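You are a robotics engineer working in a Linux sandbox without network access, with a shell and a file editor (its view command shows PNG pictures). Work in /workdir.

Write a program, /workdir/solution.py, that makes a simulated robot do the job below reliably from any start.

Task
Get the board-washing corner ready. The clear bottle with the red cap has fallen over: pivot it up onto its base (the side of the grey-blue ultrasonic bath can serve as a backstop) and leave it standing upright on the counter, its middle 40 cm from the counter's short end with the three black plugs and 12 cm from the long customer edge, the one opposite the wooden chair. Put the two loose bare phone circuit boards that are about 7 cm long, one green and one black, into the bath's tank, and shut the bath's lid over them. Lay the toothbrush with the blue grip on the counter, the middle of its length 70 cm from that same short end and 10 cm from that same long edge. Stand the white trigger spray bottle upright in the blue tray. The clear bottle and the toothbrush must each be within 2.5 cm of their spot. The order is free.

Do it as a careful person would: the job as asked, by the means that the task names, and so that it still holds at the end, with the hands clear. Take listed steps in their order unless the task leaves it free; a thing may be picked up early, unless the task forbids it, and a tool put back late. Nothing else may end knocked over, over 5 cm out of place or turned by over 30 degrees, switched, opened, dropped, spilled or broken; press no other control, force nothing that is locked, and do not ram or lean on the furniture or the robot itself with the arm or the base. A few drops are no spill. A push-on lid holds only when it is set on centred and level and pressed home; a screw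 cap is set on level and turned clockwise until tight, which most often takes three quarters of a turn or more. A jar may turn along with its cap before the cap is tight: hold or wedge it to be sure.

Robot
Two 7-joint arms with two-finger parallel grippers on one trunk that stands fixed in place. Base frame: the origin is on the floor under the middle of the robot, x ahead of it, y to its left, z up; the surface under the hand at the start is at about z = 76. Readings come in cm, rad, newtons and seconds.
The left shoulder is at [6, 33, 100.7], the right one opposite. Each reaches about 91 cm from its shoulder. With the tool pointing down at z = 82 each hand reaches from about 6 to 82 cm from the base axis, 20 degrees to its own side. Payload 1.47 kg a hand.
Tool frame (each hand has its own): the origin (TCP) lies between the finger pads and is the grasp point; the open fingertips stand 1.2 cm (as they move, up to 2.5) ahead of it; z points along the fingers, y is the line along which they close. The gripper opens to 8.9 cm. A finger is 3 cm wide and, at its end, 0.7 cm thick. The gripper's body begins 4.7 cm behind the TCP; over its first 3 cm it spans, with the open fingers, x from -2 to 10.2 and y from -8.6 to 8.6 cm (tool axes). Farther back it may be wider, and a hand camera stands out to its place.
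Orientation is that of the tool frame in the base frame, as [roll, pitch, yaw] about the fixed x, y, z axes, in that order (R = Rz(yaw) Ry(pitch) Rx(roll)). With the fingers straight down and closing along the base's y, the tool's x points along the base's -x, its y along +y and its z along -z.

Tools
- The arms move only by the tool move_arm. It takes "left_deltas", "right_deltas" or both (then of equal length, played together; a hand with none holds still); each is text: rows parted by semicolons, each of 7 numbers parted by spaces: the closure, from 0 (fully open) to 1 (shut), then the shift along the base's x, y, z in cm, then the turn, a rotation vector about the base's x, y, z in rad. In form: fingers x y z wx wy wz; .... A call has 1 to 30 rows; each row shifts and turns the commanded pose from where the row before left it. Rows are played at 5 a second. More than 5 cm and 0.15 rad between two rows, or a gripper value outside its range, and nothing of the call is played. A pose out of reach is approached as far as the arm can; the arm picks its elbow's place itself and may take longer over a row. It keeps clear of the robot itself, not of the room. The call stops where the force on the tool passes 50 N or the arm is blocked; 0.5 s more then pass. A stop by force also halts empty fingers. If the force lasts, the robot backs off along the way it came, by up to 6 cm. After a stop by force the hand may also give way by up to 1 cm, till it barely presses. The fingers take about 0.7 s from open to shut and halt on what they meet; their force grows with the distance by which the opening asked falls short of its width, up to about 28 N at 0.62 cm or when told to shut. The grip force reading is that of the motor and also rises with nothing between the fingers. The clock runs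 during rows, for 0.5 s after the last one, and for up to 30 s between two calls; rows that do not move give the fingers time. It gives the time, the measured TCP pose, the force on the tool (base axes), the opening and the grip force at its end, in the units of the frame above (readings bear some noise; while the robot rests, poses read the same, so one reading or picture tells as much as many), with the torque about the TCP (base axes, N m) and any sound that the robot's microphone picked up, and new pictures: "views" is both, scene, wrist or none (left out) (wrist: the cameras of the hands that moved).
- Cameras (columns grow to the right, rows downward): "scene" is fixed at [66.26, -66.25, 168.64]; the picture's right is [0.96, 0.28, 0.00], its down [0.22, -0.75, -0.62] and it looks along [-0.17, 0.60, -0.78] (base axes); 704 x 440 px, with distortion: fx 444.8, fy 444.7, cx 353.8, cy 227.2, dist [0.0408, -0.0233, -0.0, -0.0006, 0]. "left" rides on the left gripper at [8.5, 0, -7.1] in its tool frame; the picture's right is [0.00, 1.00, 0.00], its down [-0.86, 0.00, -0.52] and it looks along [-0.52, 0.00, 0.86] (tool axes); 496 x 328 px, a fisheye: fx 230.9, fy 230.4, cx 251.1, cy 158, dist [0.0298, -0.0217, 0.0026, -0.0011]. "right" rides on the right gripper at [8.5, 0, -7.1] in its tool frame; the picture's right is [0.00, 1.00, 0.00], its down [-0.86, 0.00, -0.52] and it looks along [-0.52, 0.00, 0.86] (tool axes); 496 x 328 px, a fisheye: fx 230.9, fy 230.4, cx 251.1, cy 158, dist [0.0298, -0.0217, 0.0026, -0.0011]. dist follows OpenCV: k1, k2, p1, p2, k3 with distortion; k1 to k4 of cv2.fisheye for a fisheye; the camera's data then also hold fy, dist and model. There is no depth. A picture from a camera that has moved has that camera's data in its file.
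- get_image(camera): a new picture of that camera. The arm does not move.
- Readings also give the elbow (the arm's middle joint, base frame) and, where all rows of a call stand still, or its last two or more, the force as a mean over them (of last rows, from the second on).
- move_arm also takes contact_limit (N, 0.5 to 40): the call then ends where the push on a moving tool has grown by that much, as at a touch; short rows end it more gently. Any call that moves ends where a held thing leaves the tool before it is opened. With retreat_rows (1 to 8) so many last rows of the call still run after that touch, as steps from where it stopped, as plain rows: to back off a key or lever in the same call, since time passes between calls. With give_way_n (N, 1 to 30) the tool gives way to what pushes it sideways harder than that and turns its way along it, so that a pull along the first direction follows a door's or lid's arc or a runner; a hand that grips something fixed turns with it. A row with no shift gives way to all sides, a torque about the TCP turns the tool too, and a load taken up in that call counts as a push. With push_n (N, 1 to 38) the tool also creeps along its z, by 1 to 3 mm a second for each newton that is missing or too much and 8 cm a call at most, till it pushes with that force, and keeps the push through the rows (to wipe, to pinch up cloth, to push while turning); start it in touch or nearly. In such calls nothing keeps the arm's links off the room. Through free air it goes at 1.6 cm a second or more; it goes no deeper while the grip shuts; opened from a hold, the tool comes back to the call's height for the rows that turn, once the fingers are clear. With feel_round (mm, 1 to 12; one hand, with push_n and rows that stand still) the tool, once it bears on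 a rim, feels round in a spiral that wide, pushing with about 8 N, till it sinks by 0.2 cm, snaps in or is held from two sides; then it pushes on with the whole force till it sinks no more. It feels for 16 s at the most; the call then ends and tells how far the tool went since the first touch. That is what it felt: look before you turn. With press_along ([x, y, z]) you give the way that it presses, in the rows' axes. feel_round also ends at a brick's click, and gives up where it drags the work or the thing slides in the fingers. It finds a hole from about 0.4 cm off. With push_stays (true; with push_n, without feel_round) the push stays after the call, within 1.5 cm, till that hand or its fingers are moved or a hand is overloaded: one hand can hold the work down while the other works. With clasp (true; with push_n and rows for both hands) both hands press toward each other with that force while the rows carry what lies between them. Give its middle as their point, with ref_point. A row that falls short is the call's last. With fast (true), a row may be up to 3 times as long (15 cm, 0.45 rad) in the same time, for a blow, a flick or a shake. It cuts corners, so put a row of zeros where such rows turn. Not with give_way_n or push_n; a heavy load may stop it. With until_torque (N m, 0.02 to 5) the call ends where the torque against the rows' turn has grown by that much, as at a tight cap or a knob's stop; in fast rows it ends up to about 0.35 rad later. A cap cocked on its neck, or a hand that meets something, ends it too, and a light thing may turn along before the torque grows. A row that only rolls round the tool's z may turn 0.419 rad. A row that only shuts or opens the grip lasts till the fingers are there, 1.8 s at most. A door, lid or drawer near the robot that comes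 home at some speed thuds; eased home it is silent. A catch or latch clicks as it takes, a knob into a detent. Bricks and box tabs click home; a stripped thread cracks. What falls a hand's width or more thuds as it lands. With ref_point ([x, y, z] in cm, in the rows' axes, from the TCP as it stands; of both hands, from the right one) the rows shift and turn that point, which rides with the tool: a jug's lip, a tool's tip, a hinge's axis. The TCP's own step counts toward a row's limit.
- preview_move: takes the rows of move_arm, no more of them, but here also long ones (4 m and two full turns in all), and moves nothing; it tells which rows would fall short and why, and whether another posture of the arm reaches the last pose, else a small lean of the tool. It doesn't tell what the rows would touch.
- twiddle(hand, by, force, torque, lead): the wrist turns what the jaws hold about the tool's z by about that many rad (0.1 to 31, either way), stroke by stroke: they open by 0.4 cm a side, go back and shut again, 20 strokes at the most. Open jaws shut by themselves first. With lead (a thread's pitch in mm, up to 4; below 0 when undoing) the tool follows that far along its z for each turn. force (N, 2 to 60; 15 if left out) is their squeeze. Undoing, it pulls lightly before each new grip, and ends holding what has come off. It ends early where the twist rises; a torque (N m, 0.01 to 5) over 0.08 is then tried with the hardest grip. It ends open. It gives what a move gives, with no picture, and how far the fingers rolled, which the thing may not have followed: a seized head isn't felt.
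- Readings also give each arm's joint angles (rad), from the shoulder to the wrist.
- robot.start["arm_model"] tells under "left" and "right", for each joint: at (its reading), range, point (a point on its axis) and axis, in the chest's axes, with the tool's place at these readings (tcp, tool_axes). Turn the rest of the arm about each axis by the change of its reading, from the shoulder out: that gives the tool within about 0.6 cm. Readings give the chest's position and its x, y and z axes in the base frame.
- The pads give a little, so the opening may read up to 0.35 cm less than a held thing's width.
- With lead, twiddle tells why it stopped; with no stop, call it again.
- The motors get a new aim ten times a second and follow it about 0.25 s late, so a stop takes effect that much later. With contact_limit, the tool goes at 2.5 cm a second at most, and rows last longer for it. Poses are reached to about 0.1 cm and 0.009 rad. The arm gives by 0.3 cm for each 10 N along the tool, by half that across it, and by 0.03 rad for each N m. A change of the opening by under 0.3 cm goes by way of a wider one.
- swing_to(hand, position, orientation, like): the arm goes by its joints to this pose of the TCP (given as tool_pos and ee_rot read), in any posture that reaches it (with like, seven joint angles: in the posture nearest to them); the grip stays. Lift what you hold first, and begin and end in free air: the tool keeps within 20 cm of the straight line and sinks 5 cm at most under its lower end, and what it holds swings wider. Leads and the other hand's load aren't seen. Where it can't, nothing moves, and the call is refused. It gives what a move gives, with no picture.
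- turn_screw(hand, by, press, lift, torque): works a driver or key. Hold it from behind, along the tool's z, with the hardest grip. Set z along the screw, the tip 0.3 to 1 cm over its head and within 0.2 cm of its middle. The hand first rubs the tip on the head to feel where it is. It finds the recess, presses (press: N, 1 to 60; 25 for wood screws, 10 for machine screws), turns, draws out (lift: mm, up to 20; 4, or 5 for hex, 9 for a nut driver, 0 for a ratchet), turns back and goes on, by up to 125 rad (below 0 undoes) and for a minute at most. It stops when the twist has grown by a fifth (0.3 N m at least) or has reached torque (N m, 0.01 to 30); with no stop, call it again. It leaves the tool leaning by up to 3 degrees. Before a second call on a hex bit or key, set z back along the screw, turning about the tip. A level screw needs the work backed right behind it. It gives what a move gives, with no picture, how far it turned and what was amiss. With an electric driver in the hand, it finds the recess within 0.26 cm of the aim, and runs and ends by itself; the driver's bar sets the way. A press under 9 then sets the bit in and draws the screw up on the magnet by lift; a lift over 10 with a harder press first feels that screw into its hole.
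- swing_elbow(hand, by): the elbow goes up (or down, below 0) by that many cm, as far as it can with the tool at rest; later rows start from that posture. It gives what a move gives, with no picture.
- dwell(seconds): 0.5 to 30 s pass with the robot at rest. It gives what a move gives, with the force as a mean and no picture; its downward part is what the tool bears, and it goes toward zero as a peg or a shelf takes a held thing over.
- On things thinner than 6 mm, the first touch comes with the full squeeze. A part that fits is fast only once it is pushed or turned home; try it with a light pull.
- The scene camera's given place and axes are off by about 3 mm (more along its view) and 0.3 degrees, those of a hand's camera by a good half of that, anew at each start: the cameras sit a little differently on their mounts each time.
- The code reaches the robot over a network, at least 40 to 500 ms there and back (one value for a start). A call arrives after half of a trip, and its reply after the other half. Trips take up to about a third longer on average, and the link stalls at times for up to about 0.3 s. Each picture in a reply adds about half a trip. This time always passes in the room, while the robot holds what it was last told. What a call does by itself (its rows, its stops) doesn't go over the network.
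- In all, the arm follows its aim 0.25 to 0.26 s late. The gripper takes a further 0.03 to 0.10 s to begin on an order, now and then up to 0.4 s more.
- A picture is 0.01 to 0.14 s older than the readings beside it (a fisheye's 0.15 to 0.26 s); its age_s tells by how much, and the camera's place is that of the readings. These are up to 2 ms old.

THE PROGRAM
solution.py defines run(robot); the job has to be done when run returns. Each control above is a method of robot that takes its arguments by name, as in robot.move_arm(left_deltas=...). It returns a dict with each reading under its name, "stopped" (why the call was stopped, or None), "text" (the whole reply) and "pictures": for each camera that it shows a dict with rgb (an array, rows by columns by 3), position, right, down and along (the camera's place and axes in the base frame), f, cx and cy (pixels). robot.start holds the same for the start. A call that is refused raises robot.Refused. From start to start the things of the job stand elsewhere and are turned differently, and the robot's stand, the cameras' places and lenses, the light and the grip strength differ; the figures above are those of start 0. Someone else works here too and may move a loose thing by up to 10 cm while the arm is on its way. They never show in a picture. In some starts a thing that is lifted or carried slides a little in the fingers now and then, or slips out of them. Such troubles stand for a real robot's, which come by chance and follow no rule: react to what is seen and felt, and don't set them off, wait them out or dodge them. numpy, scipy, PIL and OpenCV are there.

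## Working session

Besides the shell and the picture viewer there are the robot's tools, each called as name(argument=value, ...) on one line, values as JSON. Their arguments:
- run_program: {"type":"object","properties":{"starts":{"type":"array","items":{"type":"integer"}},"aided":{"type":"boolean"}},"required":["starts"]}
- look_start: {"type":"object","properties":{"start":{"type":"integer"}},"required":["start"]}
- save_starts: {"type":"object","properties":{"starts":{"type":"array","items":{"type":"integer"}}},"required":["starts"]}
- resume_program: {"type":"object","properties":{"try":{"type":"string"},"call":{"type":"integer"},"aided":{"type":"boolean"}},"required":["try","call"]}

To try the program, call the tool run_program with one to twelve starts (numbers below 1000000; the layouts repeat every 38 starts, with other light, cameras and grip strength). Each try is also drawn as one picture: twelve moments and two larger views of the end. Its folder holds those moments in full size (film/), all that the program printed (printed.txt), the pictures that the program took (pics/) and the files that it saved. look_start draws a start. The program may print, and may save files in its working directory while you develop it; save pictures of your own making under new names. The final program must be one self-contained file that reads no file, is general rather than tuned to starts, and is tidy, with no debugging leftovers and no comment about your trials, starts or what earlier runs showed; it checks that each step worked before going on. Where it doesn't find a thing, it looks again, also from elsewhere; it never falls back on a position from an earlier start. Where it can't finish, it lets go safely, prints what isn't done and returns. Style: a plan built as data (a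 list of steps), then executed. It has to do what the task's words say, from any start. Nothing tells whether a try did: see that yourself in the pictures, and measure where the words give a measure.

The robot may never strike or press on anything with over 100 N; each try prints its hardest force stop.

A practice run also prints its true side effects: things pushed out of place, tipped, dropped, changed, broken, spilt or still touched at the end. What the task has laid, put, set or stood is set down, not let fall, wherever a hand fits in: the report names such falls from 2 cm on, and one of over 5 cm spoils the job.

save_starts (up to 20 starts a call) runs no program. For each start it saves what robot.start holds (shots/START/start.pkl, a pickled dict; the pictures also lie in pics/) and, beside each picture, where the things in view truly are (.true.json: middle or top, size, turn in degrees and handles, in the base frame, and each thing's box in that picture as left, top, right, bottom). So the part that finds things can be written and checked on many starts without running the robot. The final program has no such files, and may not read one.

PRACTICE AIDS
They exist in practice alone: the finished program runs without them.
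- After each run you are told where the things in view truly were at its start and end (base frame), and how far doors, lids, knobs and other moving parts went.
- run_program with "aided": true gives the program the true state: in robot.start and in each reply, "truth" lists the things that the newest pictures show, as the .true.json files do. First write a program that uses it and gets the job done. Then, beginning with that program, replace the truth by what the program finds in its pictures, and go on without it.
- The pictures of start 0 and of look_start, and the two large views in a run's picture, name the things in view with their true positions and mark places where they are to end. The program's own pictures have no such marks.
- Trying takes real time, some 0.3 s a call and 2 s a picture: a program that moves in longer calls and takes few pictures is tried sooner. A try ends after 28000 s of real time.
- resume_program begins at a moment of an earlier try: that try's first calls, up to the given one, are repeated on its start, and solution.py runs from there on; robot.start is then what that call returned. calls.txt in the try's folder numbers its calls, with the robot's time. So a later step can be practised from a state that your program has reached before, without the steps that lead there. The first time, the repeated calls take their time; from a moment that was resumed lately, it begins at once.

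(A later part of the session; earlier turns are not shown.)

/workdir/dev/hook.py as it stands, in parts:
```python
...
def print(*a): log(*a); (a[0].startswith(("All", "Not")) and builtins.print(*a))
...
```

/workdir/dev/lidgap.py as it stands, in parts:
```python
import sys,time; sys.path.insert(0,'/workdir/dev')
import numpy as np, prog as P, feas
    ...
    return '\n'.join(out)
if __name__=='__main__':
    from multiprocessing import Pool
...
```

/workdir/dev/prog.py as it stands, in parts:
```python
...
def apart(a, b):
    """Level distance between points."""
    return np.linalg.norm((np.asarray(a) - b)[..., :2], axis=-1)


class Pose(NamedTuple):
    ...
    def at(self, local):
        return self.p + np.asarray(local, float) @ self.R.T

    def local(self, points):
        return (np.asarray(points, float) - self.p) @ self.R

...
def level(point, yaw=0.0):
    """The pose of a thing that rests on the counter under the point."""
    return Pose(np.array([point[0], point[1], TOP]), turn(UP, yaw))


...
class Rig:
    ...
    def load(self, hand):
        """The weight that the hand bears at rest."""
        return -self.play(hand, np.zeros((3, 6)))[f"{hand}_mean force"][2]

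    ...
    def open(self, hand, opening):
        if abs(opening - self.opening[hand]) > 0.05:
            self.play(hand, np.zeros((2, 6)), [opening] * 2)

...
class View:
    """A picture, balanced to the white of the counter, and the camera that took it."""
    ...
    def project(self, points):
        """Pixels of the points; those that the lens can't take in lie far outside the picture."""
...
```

run_program(starts=[480,481,482,483,484,485,486,487,488,489,490,491])

```text
start 480: the program ran to its end; ended at 380 s after 159 calls; force stops 0; side effects: none; picture: runs/049_start480/film.png
truly, at the start (base frame, cm): bath fluid bottle middle [52.8, 19.9, 79.2], turned 90.0 degrees; customer side top [47.5, -28.0, 76.0], turned 90.0 degrees; corroded green phone board middle [43.8, 27.7, 76.1], turned -136.0 degrees; ultrasonic tank top [68.5, 20.0, 81.3], turned 90.0 degrees; corroded black phone board middle [47.4, 40.8, 76.1], turned -91.0 degrees; bath lid middle [62.2, 20.0, 91.7], turned to 100.0 degrees (shut 0.0, open 100.0); board brush middle [72.5, -15.0, 76.8], turned 82.0 degrees; alcohol spray middle [45.6, -72.1, 89.5], turned 140.0 degrees; blue parts tray top [57.0, -12.0, 76.3], turned 90.0 degrees; lid middle [43.6, 19.9, 79.1], turned 90.0 degrees; blue parts tray middle [57.0, -12.0, 76.8], turned 90.0 degrees
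truly, at the end (base frame, cm): bath fluid bottle middle [47.1, 12.2, 85.9], turned 4.0 degrees; customer side top [47.5, -28.0, 76.0], turned 90.0 degrees; bath lid middle [69.0, 20.0, 86.3], turned to -0.0 degrees (shut 0.0, open 100.0); board brush middle [45.3, -17.8, 76.8], turned 82.0 degrees; alcohol spray middle [57.1, -11.5, 89.9], turned -93.0 degrees; blue parts tray top [57.0, -12.0, 76.3], turned 90.0 degrees
truly, parts that move: bath lid turns from 0 (shut) to 100 (open) degrees: 100 at the start, -0 to 100 on the way, -0 at the end; alcohol spray trigger turns from 0 (shut) to 20 (open) degrees: -0 at the start, -0 to -0 on the way, -0 at the end; bath start key slides from 0 (shut) to 2 (open) mm: -0 at the start, -0 to -0 on the way, -0 at the end; warmer key slides from 0 (shut) to 2 (open) mm: -0 at the start, -0 to -0 on the way, -0 at the end; tweezer leg turns from 0 (shut) to 3 (open) degrees: -0 at the start, -0 to -0 on the way, -0 at the end; fan key slides from 0 (shut) to 2 (open) mm: -0 at the start, -0 to -0 on the way, -0 at the end
All steps are done.

start 481: the program ran to its end; ended at 470 s after 198 calls; force stops 0; side effects: none; picture: runs/049_start481/film.png
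truly, at the start (base frame, cm): bath fluid bottle middle [57.6, 20.3, 79.3], turned 87.0 degrees; customer side top [52.5, -23.0, 76.0], turned 90.0 degrees; corroded green phone board middle [53.1, 31.7, 76.1], turned -117.0 degrees; ultrasonic tank top [73.5, 25.0, 81.3], turned 90.0 degrees; corroded black phone board middle [60.4, 26.2, 76.1], turned -115.0 degrees; bath lid middle [67.2, 25.0, 91.7], turned to 100.0 degrees (shut 0.0, open 100.0); board brush middle [77.5, -10.0, 76.8], turned 82.0 degrees; alcohol spray middle [46.6, -64.5, 89.5], turned -75.0 degrees; blue parts tray top [62.0, -7.0, 76.3], turned 90.0 degrees; lid middle [48.4, 20.7, 79.3], turned 87.0 degrees; blue parts tray middle [62.0, -7.0, 76.8], turned 90.0 degrees
truly, at the end (base frame, cm): bath fluid bottle middle [52.4, 17.1, 85.9], turned 120.0 degrees; customer side top [52.5, -23.0, 76.0], turned 90.0 degrees; ultrasonic tank top [73.5, 25.0, 81.3], turned 90.0 degrees; bath lid middle [74.0, 25.0, 86.3], turned to -0.0 degrees (shut 0.0, open 100.0); board brush middle [50.3, -13.2, 76.8], turned 82.0 degrees; alcohol spray middle [61.6, -7.0, 89.9], turned -94.0 degrees; blue parts tray top [62.0, -7.0, 76.3], turned 90.0 degrees
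truly, parts that move: bath lid turns from 0 (shut) to 100 (open) degrees: 100 at the start, -0 to 100 on the way, -0 at the end; alcohol spray trigger turns from 0 (shut) to 20 (open) degrees: -0 at the start, -0 to -0 on the way, -0 at the end; bath start key slides from 0 (shut) to 2 (open) mm: -0 at the start, -0 to -0 on the way, -0 at the end; warmer key slides from 0 (shut) to 2 (open) mm: -0 at the start, -0 to -0 on the way, -0 at the end; tweezer leg turns from 0 (shut) to 3 (open) degrees: -0 at the start, -0 to -0 on the way, -0 at the end
put the black board into the tank if it lies free: no free way to handle the black board was found
All steps are done.

start 482: the program ran to its end; ended at 519 s after 213 calls; force stops 0; side effects: none; picture: runs/049_start482/film.png
truly, at the start (base frame, cm): bath fluid bottle middle [47.8, 19.9, 79.2], turned 90.0 degrees; customer side top [42.5, -28.0, 76.0], turned 90.0 degrees; corroded green phone board middle [37.2, 35.1, 76.1], turned -71.0 degrees; ultrasonic tank top [63.5, 20.0, 81.3], turned 90.0 degrees; corroded black phone board middle [42.4, 24.4, 76.1], turned -79.0 degrees; bath lid middle [57.2, 20.0, 91.7], turned to 100.0 degrees (shut 0.0, open 100.0); board brush middle [67.5, -15.0, 76.8], turned 82.0 degrees; alcohol spray middle [35.1, -41.5, 89.5], turned -90.0 degrees; blue parts tray top [51.1, -12.4, 76.3], turned 99.0 degrees; alcohol spray trigger middle [35.1, -37.9, 98.5], turned to -0.0 degrees (shut 0.0, open 20.0); blue parts tray middle [51.1, -12.4, 76.8], turned 99.0 degrees; lid middle [38.6, 19.9, 79.1], turned 90.0 degrees; black phone battery middle [61.0, -12.5, 76.3], turned 86.0 degrees; blue phone battery middle [61.5, -2.5, 76.3], turned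 104.0 degrees; bath start key middle [66.1, 9.3, 83.1], slid to -0.0 (shut 0.0, open 0.2); white phone battery middle [62.5, -20.0, 76.3], turned 98.0 degrees
truly, at the end (base frame, cm): bath fluid bottle middle [42.1, 11.9, 85.9], turned 7.0 degrees; customer side top [42.5, -28.0, 76.0], turned 90.0 degrees; bath lid middle [64.0, 20.0, 86.3], turned to -0.0 degrees (shut 0.0, open 100.0); board brush middle [39.9, -18.2, 76.8], turned 83.0 degrees; alcohol spray middle [51.0, -12.2, 89.9], turned 102.0 degrees; blue parts tray top [51.1, -12.4, 76.3], turned 99.0 degrees
truly, parts that move: bath lid turns from 0 (shut) to 100 (open) degrees: 100 at the start, -0 to 100 on the way, -0 at the end; alcohol spray trigger turns from 0 (shut) to 20 (open) degrees: -0 at the start, -0 to -0 on the way, -0 at the end; bath start key slides from 0 (shut) to 2 (open) mm: -0 at the start, -0 to -0 on the way, -0 at the end; warmer key slides from 0 (shut) to 2 (open) mm: -0 at the start, -0 to -0 on the way, -0 at the end; tweezer leg turns from 0 (shut) to 3 (open) degrees: -0 at the start, -0 to -0 on the way, -0 at the end
put the green board into the tank if it lies free: the fingers did not get hold of the green board
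put the black board into the tank if it lies free: no free way to handle the black board was found
lay the toothbrush on its spot: the fingers did not get hold of the brush
All steps are done.

start 483: the program ran to its end; ended at 449 s after 197 calls; force stops 0; side effects: none; picture: runs/049_start483/film.png
truly, at the start (base frame, cm): bath fluid bottle middle [57.4, 17.4, 79.3], turned 85.0 degrees; customer side top [52.5, -28.0, 76.0], turned 90.0 degrees; corroded green phone board middle [49.7, 30.4, 76.1], turned 162.0 degrees; ultrasonic tank top [73.5, 20.0, 81.3], turned 90.0 degrees; corroded black phone board middle [62.9, 23.2, 76.1], turned -70.0 degrees; bath lid middle [67.2, 20.0, 91.7], turned to 100.0 degrees (shut 0.0, open 100.0); board brush middle [77.5, -15.0, 76.8], turned 82.0 degrees; alcohol spray middle [54.6, -60.6, 89.5], turned -114.0 degrees; blue parts tray top [62.0, -12.0, 76.3], turned 90.0 degrees; lid middle [48.2, 18.1, 79.3], turned 85.0 degrees; blue parts tray middle [62.0, -12.0, 76.8], turned 90.0 degrees
truly, at the end (base frame, cm): bath fluid bottle middle [52.2, 11.9, 85.9], turned -28.0 degrees; customer side top [52.5, -28.0, 76.0], turned 90.0 degrees; bath lid middle [74.0, 20.0, 86.3], turned to -0.0 degrees (shut 0.0, open 100.0); board brush middle [50.1, -18.2, 76.8], turned 82.0 degrees; alcohol spray middle [62.5, -12.5, 89.9], turned 84.0 degrees; blue parts tray top [62.0, -12.0, 76.3], turned 90.0 degrees
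truly, parts that move: bath lid turns from 0 (shut) to 100 (open) degrees: 100 at the start, -0 to 100 on the way, -0 at the end; alcohol spray trigger turns from 0 (shut) to 20 (open) degrees: -0 at the start, -0 to -0 on the way, -0 at the end; bath start key slides from 0 (shut) to 2 (open) mm: -0 at the start, -0 to -0 on the way, -0 at the end; warmer key slides from 0 (shut) to 2 (open) mm: -0 at the start, -0 to -0 on the way, -0 at the end; tweezer leg turns from 0 (shut) to 3 (open) degrees: -0 at the start, -0 to -0 on the way, -0 at the end; fan key slides from 0 (shut) to 2 (open) mm: -0 at the start, -0 to -0 on the way, -0 at the end
put the black board into the tank if it lies free: no free way to handle the black board was found
All steps are done.

start 484: the program ran to its end; ended at 501 s after 187 calls; force stops 0; side effects: none; picture: runs/049_start484/film.png
truly, at the start (base frame, cm): bath fluid bottle middle [52.8, 19.9, 79.2], turned 90.0 degrees; customer side top [47.5, -28.0, 76.0], turned 90.0 degrees; corroded green phone board middle [55.1, 42.4, 76.1], turned -117.0 degrees; ultrasonic tank top [68.5, 20.0, 81.3], turned 90.0 degrees; corroded black phone board middle [59.7, 34.5, 76.1], turned 3.0 degrees; bath lid middle [62.2, 20.0, 91.7], turned to 100.0 degrees (shut 0.0, open 100.0); board brush middle [72.5, -15.0, 76.8], turned 82.0 degrees; alcohol spray middle [55.6, -46.7, 89.5], turned 28.0 degrees; blue parts tray top [54.9, -21.8, 76.3], turned 91.0 degrees; lid middle [43.6, 19.9, 79.1], turned 90.0 degrees; blue parts tray middle [54.9, -21.8, 76.8], turned 91.0 degrees; ultrasonic bath plug middle [67.0, 45.9, 87.5], turned 0.0 degrees; ultrasonic bath middle [68.5, 17.3, 80.9], turned 90.0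 degrees; alcohol spray trigger middle [52.4, -48.4, 98.5], turned to -0.0 degrees (shut 0.0, open 20.0); bath start key middle [71.1, 9.3, 83.1], slid to -0.0 (shut 0.0, open 0.2); black phone battery middle [66.0, -12.5, 76.3], turned 86.0 degrees
truly, at the end (base frame, cm): bath fluid bottle middle [47.0, 11.8, 85.9], turned -157.0 degrees; customer side top [47.5, -28.0, 76.0], turned 90.0 degrees; bath lid middle [69.0, 20.0, 86.3], turned to -0.0 degrees (shut 0.0, open 100.0); board brush middle [45.6, -18.1, 76.8], turned 82.0 degrees; alcohol spray middle [54.4, -22.4, 89.9], turned 94.0 degrees; blue parts tray top [54.9, -21.8, 76.3], turned 91.0 degrees
truly, parts that move: bath lid turns from 0 (shut) to 100 (open) degrees: 100 at the start, -0 to 100 on the way, -0 at the end; alcohol spray trigger turns from 0 (shut) to 20 (open) degrees: -0 at the start, -0 to -0 on the way, -0 at the end; bath start key slides from 0 (shut) to 2 (open) mm: -0 at the start, -0 to -0 on the way, -0 at the end; warmer key slides from 0 (shut) to 2 (open) mm: -0 at the start, -0 to -0 on the way, -0 at the end; tweezer leg turns from 0 (shut) to 3 (open) degrees: -0 at the start, -0 to -0 on the way, -0 at the end
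put the black board into the tank if it lies free: the black board slipped from the fingers
put the black board into the tank if it lies free: the black board has fallen into the tank
All steps are done.

start 485: the program ran to its end; ended at 460 s after 190 calls; force stops 0; side effects: none; picture: runs/049_start485/film.png
truly, at the start (base frame, cm): bath fluid bottle middle [57.8, 19.9, 79.2], turned 90.0 degrees; customer side top [52.5, -28.0, 76.0], turned 90.0 degrees; corroded green phone board middle [55.0, 27.4, 76.1], turned -99.0 degrees; ultrasonic tank top [73.5, 20.0, 81.3], turned 90.0 degrees; corroded black phone board middle [64.3, 42.5, 76.1], turned 141.0 degrees; bath lid middle [67.2, 20.0, 91.7], turned to 100.0 degrees (shut 0.0, open 100.0); board brush middle [77.5, -15.0, 76.8], turned 82.0 degrees; alcohol spray middle [64.2, -57.6, 89.5], turned 55.0 degrees; blue parts tray top [62.0, -12.0, 76.3], turned 90.0 degrees; lid middle [48.6, 19.9, 79.1], turned 90.0 degrees
truly, at the end (base frame, cm): bath fluid bottle middle [51.9, 11.4, 85.9], turned 3.0 degrees; customer side top [52.5, -28.0, 76.0], turned 90.0 degrees; bath lid middle [74.0, 20.0, 86.3], turned to -0.0 degrees (shut 0.0, open 100.0); board brush middle [49.9, -18.6, 76.8], turned 82.0 degrees; alcohol spray middle [61.5, -12.7, 89.9], turned 94.0 degrees; blue parts tray top [62.0, -12.0, 76.3], turned 90.0 degrees
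truly, parts that move: bath lid turns from 0 (shut) to 100 (open) degrees: 100 at the start, -0 to 100 on the way, -0 at the end; alcohol spray trigger turns from 0 (shut) to 20 (open) degrees: -0 at the start, -0 to -0 on the way, -0 at the end; bath start key slides from 0 (shut) to 2 (open) mm: -0 at the start, -0 to -0 on the way, -0 at the end; warmer key slides from 0 (shut) to 2 (open) mm: -0 at the start, -0 to -0 on the way, -0 at the end; tweezer leg turns from 0 (shut) to 3 (open) degrees: -0 at the start, -0 to -0 on the way, -0 at the end; fan rotor turns from 0 (shut) to 360 (open) degrees: 0 at the start, 0 to 0 on the way, 0 at the end
put the green board into the tank if it lies free: no free way to handle the green board was found
put the black board into the tank if it lies free: no free way to handle the black board was found
All steps are done.

start 486: the program ran to its end; ended at 572 s after 253 calls; force stops 0; side effects: none; picture: runs/049_start486/film.png
truly, at the start (base frame, cm): bath fluid bottle middle [56.1, 14.9, 79.2], turned 99.0 degrees; customer side top [52.5, -28.0, 76.0], turned 90.0 degrees; corroded green phone board middle [59.7, 22.1, 76.1], turned 24.0 degrees; ultrasonic tank top [73.5, 20.0, 81.3], turned 90.0 degrees; corroded black phone board middle [53.7, 29.4, 76.1], turned 161.0 degrees; bath lid middle [67.2, 20.0, 91.7], turned to 100.0 degrees (shut 0.0, open 100.0); board brush middle [77.5, -15.0, 76.8], turned 82.0 degrees; alcohol spray middle [55.7, -49.5, 89.5], turned 133.0 degrees; blue parts tray top [62.0, -12.0, 76.3], turned 90.0 degrees; lid middle [47.1, 13.6, 79.1], turned 99.0 degrees; blue parts tray middle [62.0, -12.0, 76.8], turned 90.0 degrees; ultrasonic bath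 middle [73.5, 17.3, 80.9], turned 90.0 degrees; ultrasonic bath plug middle [72.0, 45.9, 87.5], turned 0.0 degrees
truly, at the end (base frame, cm): bath fluid bottle middle [52.2, 12.0, 85.9], turned 155.0 degrees; customer side top [52.5, -28.0, 76.0], turned 90.0 degrees; bath lid middle [74.0, 20.0, 86.3], turned to -0.0 degrees (shut 0.0, open 100.0); board brush middle [50.2, -18.2, 76.8], turned 82.0 degrees; alcohol spray middle [61.8, -12.0, 89.9], turned 88.0 degrees; blue parts tray top [62.0, -12.0, 76.3], turned 90.0 degrees
truly, parts that move: bath lid turns from 0 (shut) to 100 (open) degrees: 100 at the start, -0 to 100 on the way, -0 at the end; alcohol spray trigger turns from 0 (shut) to 20 (open) degrees: -0 at the start, -0 to -0 on the way, -0 at the end; bath start key slides from 0 (shut) to 2 (open) mm: -0 at the start, -0 to -0 on the way, -0 at the end; warmer key slides from 0 (shut) to 2 (open) mm: -0 at the start, -0 to -0 on the way, -0 at the end; tweezer leg turns from 0 (shut) to 3 (open) degrees: -0 at the start, -0 to -0 on the way, -0 at the end
put the green board into the tank if it lies free: no free way to handle the green board was found
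put the black board into the tank if it lies free: the left arm stopped in row 4 (left hand): the held thing left the tool; the commanded pose is now the measured one
put the green board into the tank: the green board slipped from the fingers
put the green board into the tank: the green board has fallen into the tank
All steps are done.

start 487: the program ran to its end; ended at 445 s after 178 calls; force stops 0; side effects: none; picture: runs/049_start487/film.png
truly, at the start (base frame, cm): bath fluid bottle middle [57.7, 19.8, 79.5], turned 90.0 degrees; customer side top [52.5, -28.0, 76.0], turned 90.0 degrees; corroded green phone board middle [61.7, 33.6, 76.1], turned -128.0 degrees; ultrasonic tank top [73.5, 20.0, 81.3], turned 90.0 degrees; corroded black phone board middle [58.6, 20.5, 76.1], turned 83.0 degrees; bath lid middle [67.2, 20.0, 91.7], turned to 100.0 degrees (shut 0.0, open 100.0); board brush middle [77.5, -15.0, 76.8], turned 82.0 degrees; alcohol spray middle [43.5, -44.8, 89.5], turned -114.0 degrees; blue parts tray top [62.0, -12.0, 76.3], turned 90.0 degrees; alcohol spray trigger middle [45.0, -41.4, 98.5], turned to -0.0 degrees (shut 0.0, open 20.0); lid middle [48.5, 19.9, 79.5], turned 90.0 degrees; blue parts tray middle [62.0, -12.0, 76.8], turned 90.0 degrees
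truly, at the end (base frame, cm): bath fluid bottle middle [51.8, 11.5, 85.9], turned -155.0 degrees; customer side top [52.5, -28.0, 76.0], turned 90.0 degrees; bath lid middle [74.0, 20.0, 86.3], turned to -0.0 degrees (shut 0.0, open 100.0); board brush middle [49.5, -18.7, 76.8], turned 82.0 degrees; alcohol spray middle [62.1, -12.1, 89.9], turned 92.0 degrees; blue parts tray top [62.0, -12.0, 76.3], turned 90.0 degrees
truly, parts that move: bath lid turns from 0 (shut) to 100 (open) degrees: 100 at the start, -0 to 100 on the way, -0 at the end; alcohol spray trigger turns from 0 (shut) to 20 (open) degrees: -0 at the start, -0 to -0 on the way, -0 at the end; bath start key slides from 0 (shut) to 2 (open) mm: -0 at the start, -0 to -0 on the way, -0 at the end; warmer key slides from 0 (shut) to 2 (open) mm: -0 at the start, -0 to -0 on the way, -0 at the end; tweezer leg turns from 0 (shut) to 3 (open) degrees: -0 at the start, -0 to -0 on the way, -0 at the end
put the black board into the tank if it lies free: no free way to handle the black board was found
put the black board into the tank: no free way to handle the black board was found
shut the lid: a board is still outside the tank
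All steps are done.

start 488: the program ran to its end; ended at 458 s after 166 calls; force stops 0; side effects: none; picture: runs/049_start488/film.png
truly, at the start (base frame, cm): bath fluid bottle middle [57.4, -31.5, 79.2], turned 43.0 degrees; customer side top [20.8, -60.5, 76.0], turned 45.0 degrees; corroded green phone board middle [64.1, -13.2, 76.1], turned 16.0 degrees; ultrasonic tank top [69.7, -41.4, 81.3], turned 45.0 degrees; corroded black phone board middle [56.9, -11.7, 76.1], turned -126.0 degrees; bath lid middle [65.2, -37.0, 91.7], turned to 100.0 degrees (shut 0.0, open 100.0); board brush middle [47.7, -69.0, 76.8], turned 37.0 degrees; alcohol spray middle [-0.8, -77.1, 89.5], turned 175.0 degrees; blue parts tray top [38.9, -55.9, 76.3], turned 45.0 degrees; lid middle [51.1, -24.8, 79.1], turned 43.0 degrees; blue parts tray middle [38.9, -55.9, 76.8], turned 45.0 degrees; bath start key middle [64.0, -50.8, 83.1], slid to -0.0 (shut 0.0, open 0.2)
truly, at the end (base frame, cm): bath fluid bottle middle [48.7, -32.1, 85.9], turned -69.0 degrees; customer side top [20.8, -60.5, 76.0], turned 45.0 degrees; corroded green phone board middle [70.2, -41.8, 81.5], turned 47.0 degrees; ultrasonic tank top [69.7, -41.4, 81.3], turned 45.0 degrees; corroded black phone board middle [81.3, -34.4, 76.1], turned 141.0 degrees; bath lid middle [65.2, -37.0, 91.7], turned to 100.0 degrees (shut 0.0, open 100.0); board brush middle [27.0, -52.8, 76.8], turned 82.0 degrees; alcohol spray middle [38.5, -56.0, 89.9], turned 48.0 degrees; blue parts tray top [38.9, -55.9, 76.3], turned 45.0 degrees; alcohol spray trigger middle [36.0, -58.8, 98.9], turned to -0.0 degrees (shut 0.0, open 20.0); lid middle [48.7, -32.1, 95.0], turned -69.0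 degrees; blue parts tray middle [38.9, -55.9, 76.8], turned 45.0 degrees
truly, parts that move: bath lid turns from 0 (shut) to 100 (open) degrees: 100 at the start, 100 to 100 on the way, 100 at the end; bath start key slides from 0 (shut) to 2 (open) mm: -0 at the start, -0 to -0 on the way, -0 at the end; alcohol spray trigger turns from 0 (shut) to 20 (open) degrees: -0 at the start, -0 to -0 on the way, -0 at the end; warmer key slides from 0 (shut) to 2 (open) mm: -0 at the start, -0 to -0 on the way, -0 at the end; tweezer leg turns from 0 (shut) to 3 (open) degrees: -0 at the start, -0 to -0 on the way, -0 at the end
put the black board into the tank if it lies free: the right arm stopped in row 5 (right hand): the held thing left the tool; the commanded pose is now the measured one
put the black board into the tank if it lies free: no free way to handle the black board was found
put the black board into the tank: no free way to handle the black board was found
shut the lid: a board is still outside the tank
put the black board into the tank if it lies free: no free way to handle the black board was found
put the black board into the tank: no free way to handle the black board was found
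shut the lid: a board is still outside the tank
put the black board into the tank if it lies free: no free way to handle the black board was found
put the black board into the tank: no free way to handle the black board was found
shut the lid: a board is still outside the tank
Not done: put the black board into the tank; shut the lid

start 489: the program ran to its end; ended at 475 s after 180 calls; force stops 0; side effects: none; picture: runs/049_start489/film.png
truly, at the start (base frame, cm): bath fluid bottle middle [57.8, 19.9, 79.2], turned 90.0 degrees; customer side top [52.5, -28.0, 76.0], turned 90.0 degrees; corroded green phone board middle [63.1, 42.5, 76.1], turned 77.0 degrees; ultrasonic tank top [73.5, 20.0, 81.3], turned 90.0 degrees; corroded black phone board middle [43.4, 34.9, 76.1], turned -109.0 degrees; bath lid middle [67.2, 20.0, 91.7], turned to 100.0 degrees (shut 0.0, open 100.0); board brush middle [77.5, -15.0, 76.8], turned 82.0 degrees; alcohol spray middle [49.3, -60.8, 89.5], turned 25.0 degrees; blue parts tray top [61.0, -9.5, 76.3], turned -109.0 degrees; lid middle [48.6, 19.9, 79.1], turned 90.0 degrees; blue parts tray middle [61.0, -9.5, 76.8], turned -109.0 degrees; ultrasonic bath middle [73.5, 17.2, 80.9], turned 90.0 degrees; bath start key middle [76.1, 9.3, 83.1], slid to -0.0 (shut 0.0, open 0.2); ultrasonic bath plug middle [72.0, 45.9, 87.5], turned 0.0 degrees
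truly, at the end (base frame, cm): bath fluid bottle middle [52.2, 11.9, 85.9], turned -157.0 degrees; customer side top [52.5, -28.0, 76.0], turned 90.0 degrees; bath lid middle [74.0, 20.0, 86.3], turned to -0.0 degrees (shut 0.0, open 100.0); board brush middle [50.3, -18.3, 76.8], turned 82.0 degrees; alcohol spray middle [60.2, -9.9, 89.9], turned 75.0 degrees; blue parts tray top [61.0, -9.5, 76.3], turned -109.0 degrees
truly, parts that move: bath lid turns from 0 (shut) to 100 (open) degrees: 100 at the start, -0 to 100 on the way, -0 at the end; bath start key slides from 0 (shut) to 2 (open) mm: -0 at the start, -0 to -0 on the way, -0 at the end; alcohol spray trigger turns from 0 (shut) to 20 (open) degrees: -0 at the start, -0 to -0 on the way, -0 at the end; warmer key slides from 0 (shut) to 2 (open) mm: -0 at the start, -0 to -0 on the way, -0 at the end; tweezer leg turns from 0 (shut) to 3 (open) degrees: -0 at the start, -0 to -0 on the way, -0 at the end; fan rotor turns from 0 (shut) to 360 (open) degrees: 0 at the start, 0 to 0 on the way, 0 at the end; fan key slides from 0 (shut) to 2 (open) mm: -0 at the start, -0 to -0 on the way, -0 at the end
put the green board into the tank if it lies free: no free way to handle the green board was found
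All steps are done.

start 490: the program ran to its end; ended at 430 s after 192 calls; force stops 0; side effects: none; picture: runs/049_start490/film.png
truly, at the start (base frame, cm): bath fluid bottle middle [52.8, 19.9, 79.2], turned 90.0 degrees; customer side top [47.5, -28.0, 76.0], turned 90.0 degrees; corroded green phone board middle [38.6, 24.3, 76.1], turned -29.0 degrees; ultrasonic tank top [68.5, 20.0, 81.3], turned 90.0 degrees; corroded black phone board middle [40.0, 39.2, 76.1], turned -140.0 degrees; bath lid middle [62.2, 20.0, 91.7], turned to 100.0 degrees (shut 0.0, open 100.0); board brush middle [72.5, -15.0, 76.8], turned 82.0 degrees; alcohol spray middle [55.6, -51.4, 89.5], turned -13.0 degrees; blue parts tray top [56.3, -13.6, 76.3], turned 107.0 degrees; lid middle [43.6, 19.9, 79.1], turned 90.0 degrees; blue parts tray middle [56.3, -13.6, 76.8], turned 107.0 degrees; black phone battery middle [66.0, -12.5, 76.3], turned 86.0 degrees
truly, at the end (base frame, cm): bath fluid bottle middle [47.4, 11.9, 85.9], turned 4.0 degrees; customer side top [47.5, -28.0, 76.0], turned 90.0 degrees; bath lid middle [69.0, 20.0, 86.3], turned to -0.0 degrees (shut 0.0, open 100.0); board brush middle [45.7, -18.2, 76.8], turned 82.0 degrees; alcohol spray middle [56.5, -14.4, 89.9], turned 110.0 degrees; blue parts tray top [56.3, -13.6, 76.3], turned 107.0 degrees
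truly, parts that move: bath lid turns from 0 (shut) to 100 (open) degrees: 100 at the start, -0 to 100 on the way, -0 at the end; alcohol spray trigger turns from 0 (shut) to 20 (open) degrees: -0 at the start, -0 to -0 on the way, -0 at the end; bath start key slides from 0 (shut) to 2 (open) mm: -0 at the start, -0 to -0 on the way, -0 at the end; warmer key slides from 0 (shut) to 2 (open) mm: -0 at the start, -0 to -0 on the way, -0 at the end; tweezer leg turns from 0 (shut) to 3 (open) degrees: -0 at the start, -0 to -0 on the way, -0 at the end
put the green board into the tank if it lies free: no free way to handle the green board was found
put the black board into the tank if it lies free: the left arm stopped in row 6 (left hand): the held thing left the tool; the commanded pose is now the measured one
put the green board into the tank: the left arm stopped in row 7 (left hand): the held thing left the tool; the commanded pose is now the measured one
All steps are done.

start 491: the program ran to its end; ended at 539 s after 233 calls; force stops 0; side effects: tweezers tipped; tweezers was pushed out of place; picture: runs/049_start491/film.png
truly, at the start (base frame, cm): bath fluid bottle middle [57.8, 14.9, 79.2], turned 90.0 degrees; customer side top [52.5, -33.0, 76.0], turned 90.0 degrees; corroded green phone board middle [64.5, 37.5, 76.1], turned -112.0 degrees; ultrasonic tank top [73.5, 15.0, 81.3], turned 90.0 degrees; corroded black phone board middle [43.6, 36.4, 76.1], turned -62.0 degrees; bath lid middle [67.2, 15.0, 91.7], turned to 100.0 degrees (shut 0.0, open 100.0); board brush middle [77.5, -20.0, 76.8], turned 82.0 degrees; alcohol spray middle [60.5, -32.7, 89.5], turned 114.0 degrees; blue parts tray top [46.1, -4.2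, 76.3], turned 174.0 degrees; alcohol spray trigger middle [62.0, -36.1, 98.5], turned to -0.0 degrees (shut 0.0, open 20.0); blue parts tray middle [46.1, -4.2, 76.8], turned 174.0 degrees; lid middle [48.6, 14.9, 79.1], turned 90.0 degrees
truly, at the end (base frame, cm): bath fluid bottle middle [52.3, 7.1, 85.9], turned -125.0 degrees; customer side top [52.5, -33.0, 76.0], turned 90.0 degrees; bath lid middle [74.0, 15.0, 86.3], turned to -0.0 degrees (shut 0.0, open 100.0); board brush middle [49.2, -22.5, 76.8], turned 165.0 degrees; alcohol spray middle [46.5, -4.2, 89.9], turned 180.0 degrees; blue parts tray top [46.1, -4.2, 76.3], turned 174.0 degrees
truly, parts that move: bath lid turns from 0 (shut) to 100 (open) degrees: 100 at the start, -0 to 100 on the way, -0 at the end; alcohol spray trigger turns from 0 (shut) to 20 (open) degrees: -0 at the start, -0 to -0 on the way, -0 at the end; bath start key slides from 0 (shut) to 2 (open) mm: -0 at the start, -0 to -0 on the way, -0 at the end; warmer key slides from 0 (shut) to 2 (open) mm: -0 at the start, -0 to -0 on the way, -0 at the end; tweezer leg turns from 0 (shut) to 3 (open) degrees: -0 at the start, -0 to -0 on the way, -0 at the end
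put the green board into the tank if it lies free: no free way to handle the green board was found
put the black board into the tank if it lies free: the fingers did not get hold of the black board
lay the toothbrush on its spot: the fingers did not get hold of the brush
lay the toothbrush on its spot: the fingers did not get hold of the brush
lay the toothbrush on its spot: the right arm stopped in row 5 (right hand): the held thing left the tool; the commanded pose is now the measured one
All steps are done.
```

```bash
cd /workdir; ls runs/049_start491/pics | grep png | tr '\n' ' '; echo; sed -n '150,200p' runs/049_start491/calls.txt | tr '\n' ';'
```

```text
000_left.png 000_right.png 000_scene.png 005_left.png 005_scene.png 009_right.png 009_scene.png 012_right.png 012_scene.png 017_left.png 017_scene.png 028_left.png 028_scene.png 030_left.png 030_scene.png 043_left.png 043_scene.png 049_left.png 049_scene.png 055_left.png 055_scene.png 089_left.png 089_scene.png 095_left.png 095_scene.png 105_left.png 105_scene.png 111_left.png 111_scene.png 121_left.png 121_scene.png 127_left.png 127_scene.png 137_left.png 137_scene.png 141_left.png 141_scene.png 144_left.png 144_scene.png 154_left.png 154_scene.png 159_left.png 159_scene.png 162_left.png 162_scene.png 170_left.png 170_scene.png 176_right.png 176_scene.png 185_right.png 185_scene.png 194_right.png 194_scene.png 208_right.png 208_scene.png 212_right.png 212_scene.png 216_right.png 216_scene.png 224_right.png 224_scene.png 231_right.png 231_scene.png 234_right.png 234_scene.png 236_right.png 236_scene.png 239_right.png 239_scene.png 249_right.png 249_scene.png 255_right.png 255_scene.png 258_right.png 258_scene.png 
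150 357.8 s move_arm;151 361.0 s move_arm;152 362.1 s move_arm;153 363.3 s preview_move;154 364.4 s move_arm;155 368.2 s move_arm;156 371.0 s move_arm;157 373.9 s move_arm;158 375.3 s move_arm;159 377.4 s move_arm;160 380.2 s move_arm;161 381.3 s move_arm;162 382.5 s preview_move;163 383.5 s move_arm;164 387.3 s move_arm;165 390.0 s move_arm;166 392.8 s move_arm;167 394.2 s move_arm;168 396.2 s move_arm;169 398.7 s move_arm;170 399.7 s move_arm;171 400.6 s preview_move;172 401.6 s move_arm;173 405.4 s move_arm;174 408.1 s move_arm;175 410.8 s move_arm;176 412.4 s move_arm;177 414.0 s move_arm;178 415.9 s move_arm;179 417.3 s move_arm;180 419.0 s move_arm;181 420.4 s move_arm;182 423.8 s move_arm;183 424.9 s move_arm;184 430.1 s swing_to;185 431.7 s move_arm;186 434.9 s move_arm;187 435.9 s move_arm;188 440.4 s move_arm;189 442.5 s swing_to;190 445.7 s move_arm;191 446.7 s move_arm;192 447.6 s preview_move;193 448.7 s move_arm;194 452.5 s move_arm;195 454.6 s move_arm;196 456.7 s move_arm;197 458.4 s move_arm;198 462.0 s move_arm;199 463.1 s move_arm;200 464.4 s move_arm;
```

View /workdir/runs/049_start491/film.png

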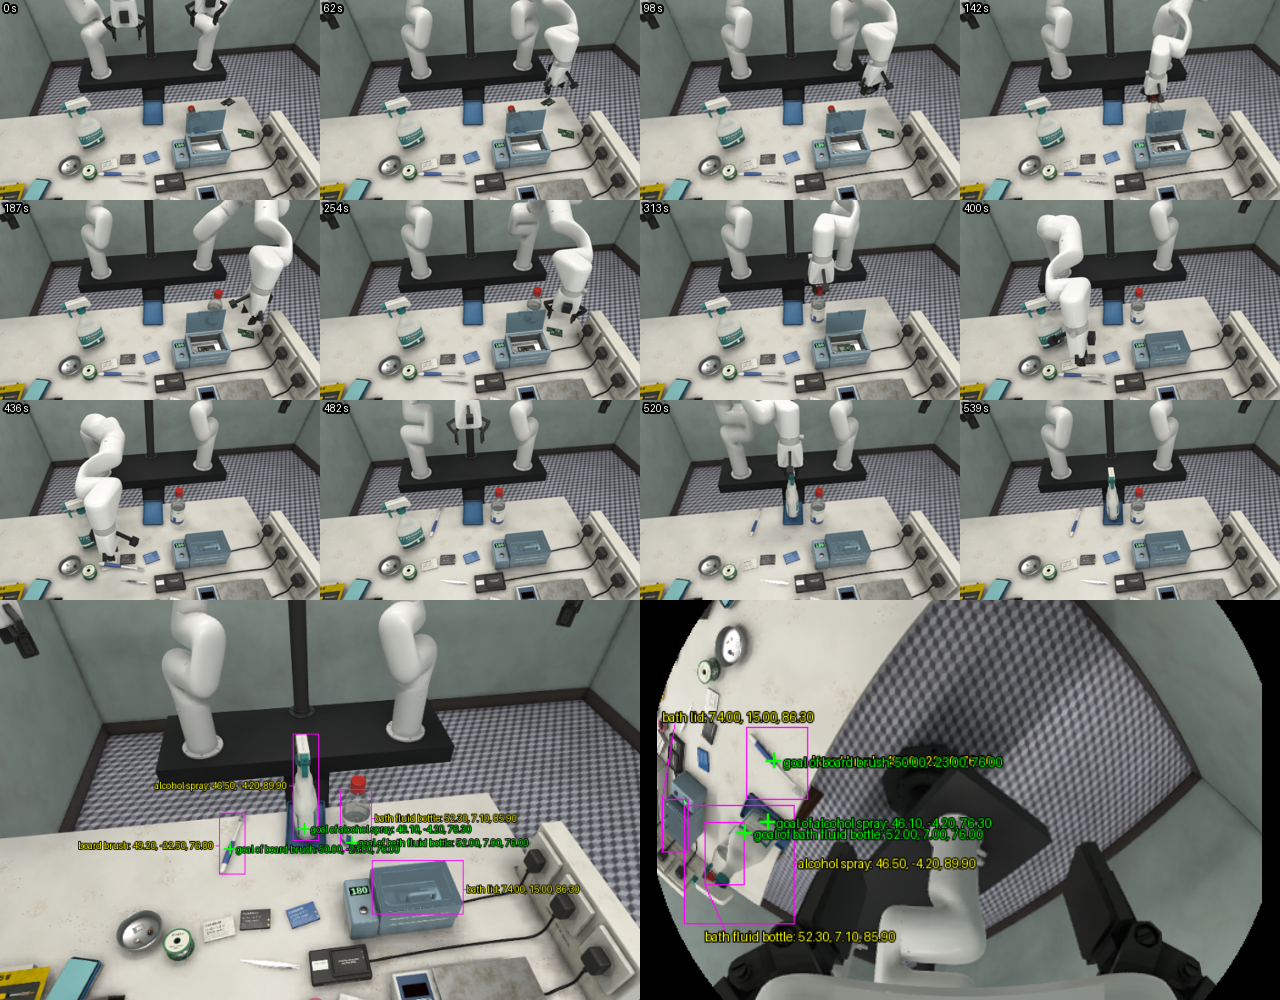

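```bash
cd /workdir; python3 - <<'E'
from PIL import Image
d='runs/049_start491/pics/'
im=Image.new('RGB',(496*3,328*2+300))
for i,n in enumerate(['176','185','194','208','212','216']):
    im.paste(Image.open(d+n+'_right.png'),(496*(i%3),328*(i//3)))
for i,n in enumerate(['170','194','208','216']):
    im.paste(Image.open(d+n+'_scene.png').crop((160,310,346,440)).resize((372,260),Image.LANCZOS),(372*i,660))
im.save('v/a.png')
import json
for n in ['176','185','194','208','212','216']:
    j=json.load(open(d+n+'_right.json')); print(n,[round(x,1) for x in j['position']],[round(x,2) for x in j['along']],[round(x,2) for x in j['right']])
E
grep -h -o '"name": "tweez[^}]*' shots/35/pics/*.true.json shots/0/pics/*.true.json | head -3
```

```text
176 [73.7, -26.8, 94.4] [0.19, 0.49, -0.85] [-0.98, 0.14, -0.14]
185 [74.2, -23.7, 94.7] [0.19, 0.49, -0.85] [-0.98, 0.14, -0.14]
194 [74.2, -26.6, 94.6] [0.21, 0.49, -0.85] [-0.98, 0.17, -0.14]
208 [61.6, -20.4, 124.6] [0.07, -0.0, -1.0] [-0.01, -1.0, 0.0]
212 [75.9, -13.9, 94.4] [-0.12, -0.51, -0.85] [0.97, -0.24, 0.0]
216 [76.7, -11.2, 94.5] [-0.14, -0.5, -0.86] [0.96, -0.27, 0.0]
```

View /workdir/v/a.png

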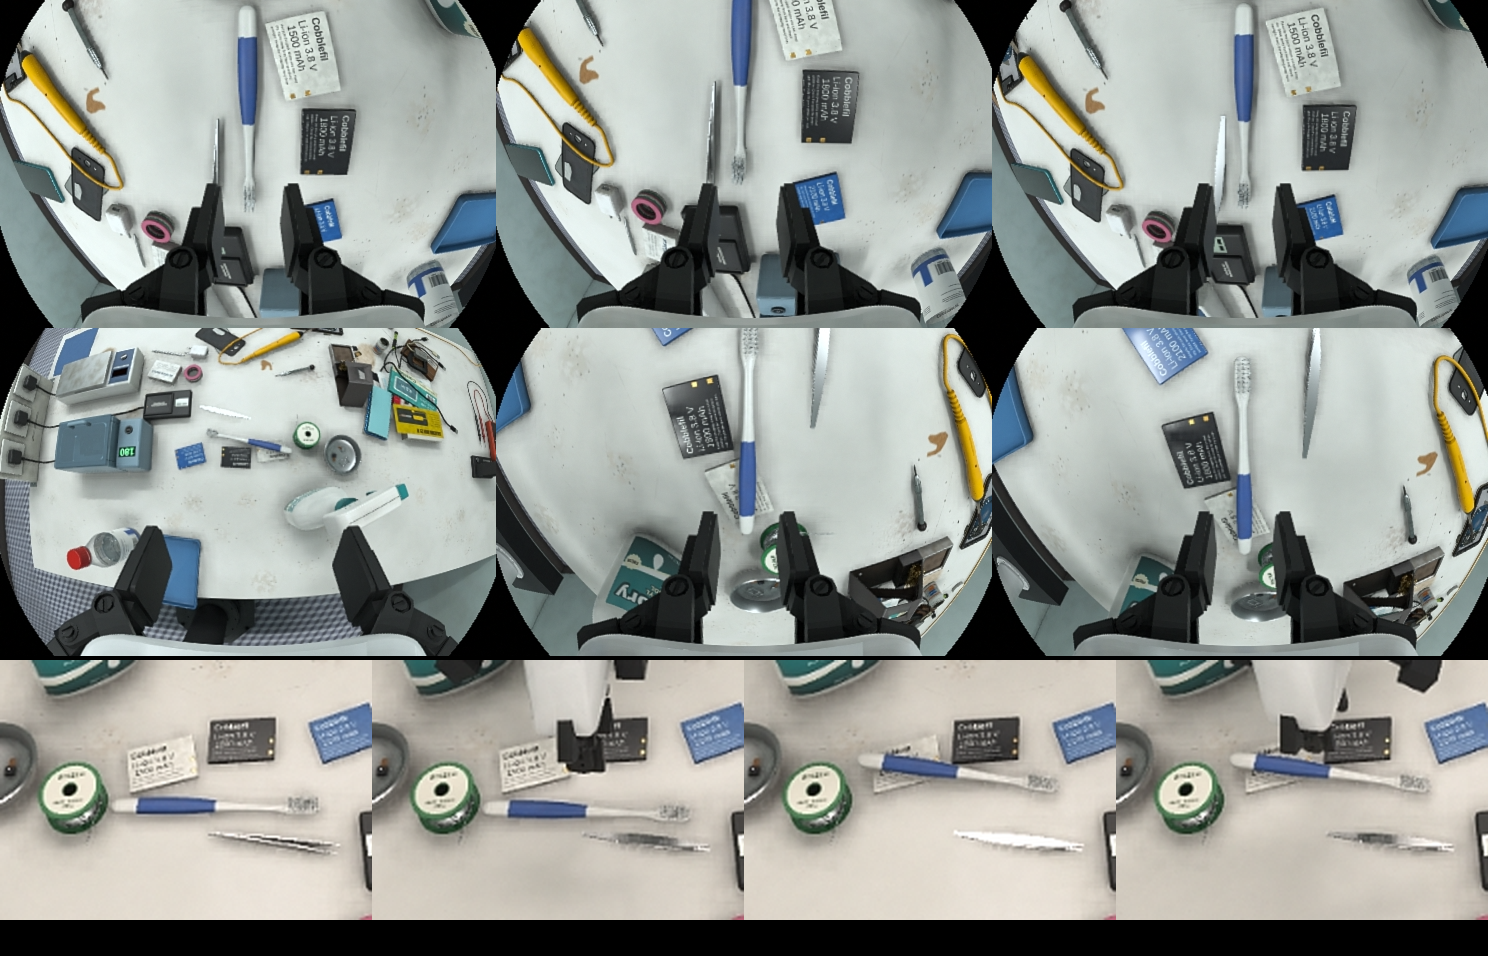

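```bash
cd /workdir; export OMP_NUM_THREADS=1; cat > dev/flatc.py <<'E'
import sys,json,glob; sys.path.insert(0,'/workdir/dev')
from prog import *
from PIL import Image
def view(f):
    d=json.load(open(f[:-4]+'.json')); d['rgb']=np.array(Image.open(f).convert('RGB')); return View(d,np.array([[0,0,-100,1.]])),d['rgb']
def flat(f,C,x0,x1,y0,y1,z=0.3,s=20):
    v,rgb=view(f); xs=np.arange(x0,x1,1/s); ys=np.arange(y1,y0,-1/s)
    pts=C.at(np.stack(np.broadcast_arrays(xs[None],ys[:,None],z),-1)); im=cv2.remap(rgb,v.project(pts).astype(np.float32),None,cv2.INTER_CUBIC)
    for x in range(x0,x1,2): cv2.line(im,((x-x0)*s,0),((x-x0)*s,8),(255,0,0),1); cv2.putText(im,str(x),((x-x0)*s,20),0,.35,(255,0,0))
    for y in range(y1,y0,-2): cv2.line(im,(0,(y1-y)*s),(8,(y1-y)*s),(255,0,0),1); cv2.putText(im,str(y),(8,(y1-y)*s+4),0,.35,(255,0,0))
    return im
if __name__=='__main__':
    C=level((40,47),0); d='/workdir/runs/049_start491/pics/'
    a=[flat(d+n,C,28,48,-84,-52) for n in ('176_right.png','185_right.png')]
    C=level(level((20.8,-60.5),-45).at((-12.5,80,0)),-45)
    fs=sorted(glob.glob('/workdir/runs/049_start488/pics/*_right.json'))
    near=[(apart(C.local(json.load(open(f))['position']),(37,-19,0)),f) for f in fs[6:]]
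    f=min(near)[1][:-5]+'.png'; print(f)
    a.append(flat(f,C,22,54,-34,-2))
    Image.fromarray(np.hstack(a)).save('/workdir/v/a.png')
E
python3 dev/flatc.py; cat dev/cordfeas.py
```

```text
/workdir/runs/049_start488/pics/189_right.png
import os; os.environ['OMP_NUM_THREADS']='1'
from feas import *
def one(k):
    rng=np.random.default_rng(k); arms,poses,joints,W=setup(k%38); C=W['counter']
    W['bottle']=P.level(C.at(P.BOTTLE_SPOT)); W.pop('black board',None); n='green board'
    while True:
        c=(rng.uniform(27,39),rng.uniform(-22,-7),0); b=P.level(C.at(c),rng.uniform(-180,180))
        if P.Solids(W).gaps(P.spheres(P.SHAPES['board'],b.raised(.3))[:,:3],(n,'cord','counter')).min()>0: break
    if k<2: c,y=(((30.1,-10.4,0),141),((32.9,-12.5,0),-42))[k]; b=P.level(C.at(c),y)
    W[n]=b; out=[]
    for l,o in (('tank',P.tank_options),('shift',P.shift_options),('drag',P.board_drags)):
        t0=time.time(); r=P.Planner(arms,poses,joints,P.Solids(W)).fresh(o(W,n)); out.append(l+':'+tag(r,t0))
    return f'{k} {np.round(c[:2],1)} {P.wrapped(b.yaw-C.yaw):.0f} '+' '.join(out)
from multiprocessing import Pool
for l in Pool(2).imap(one,range(40)): print(l,flush=True)
```

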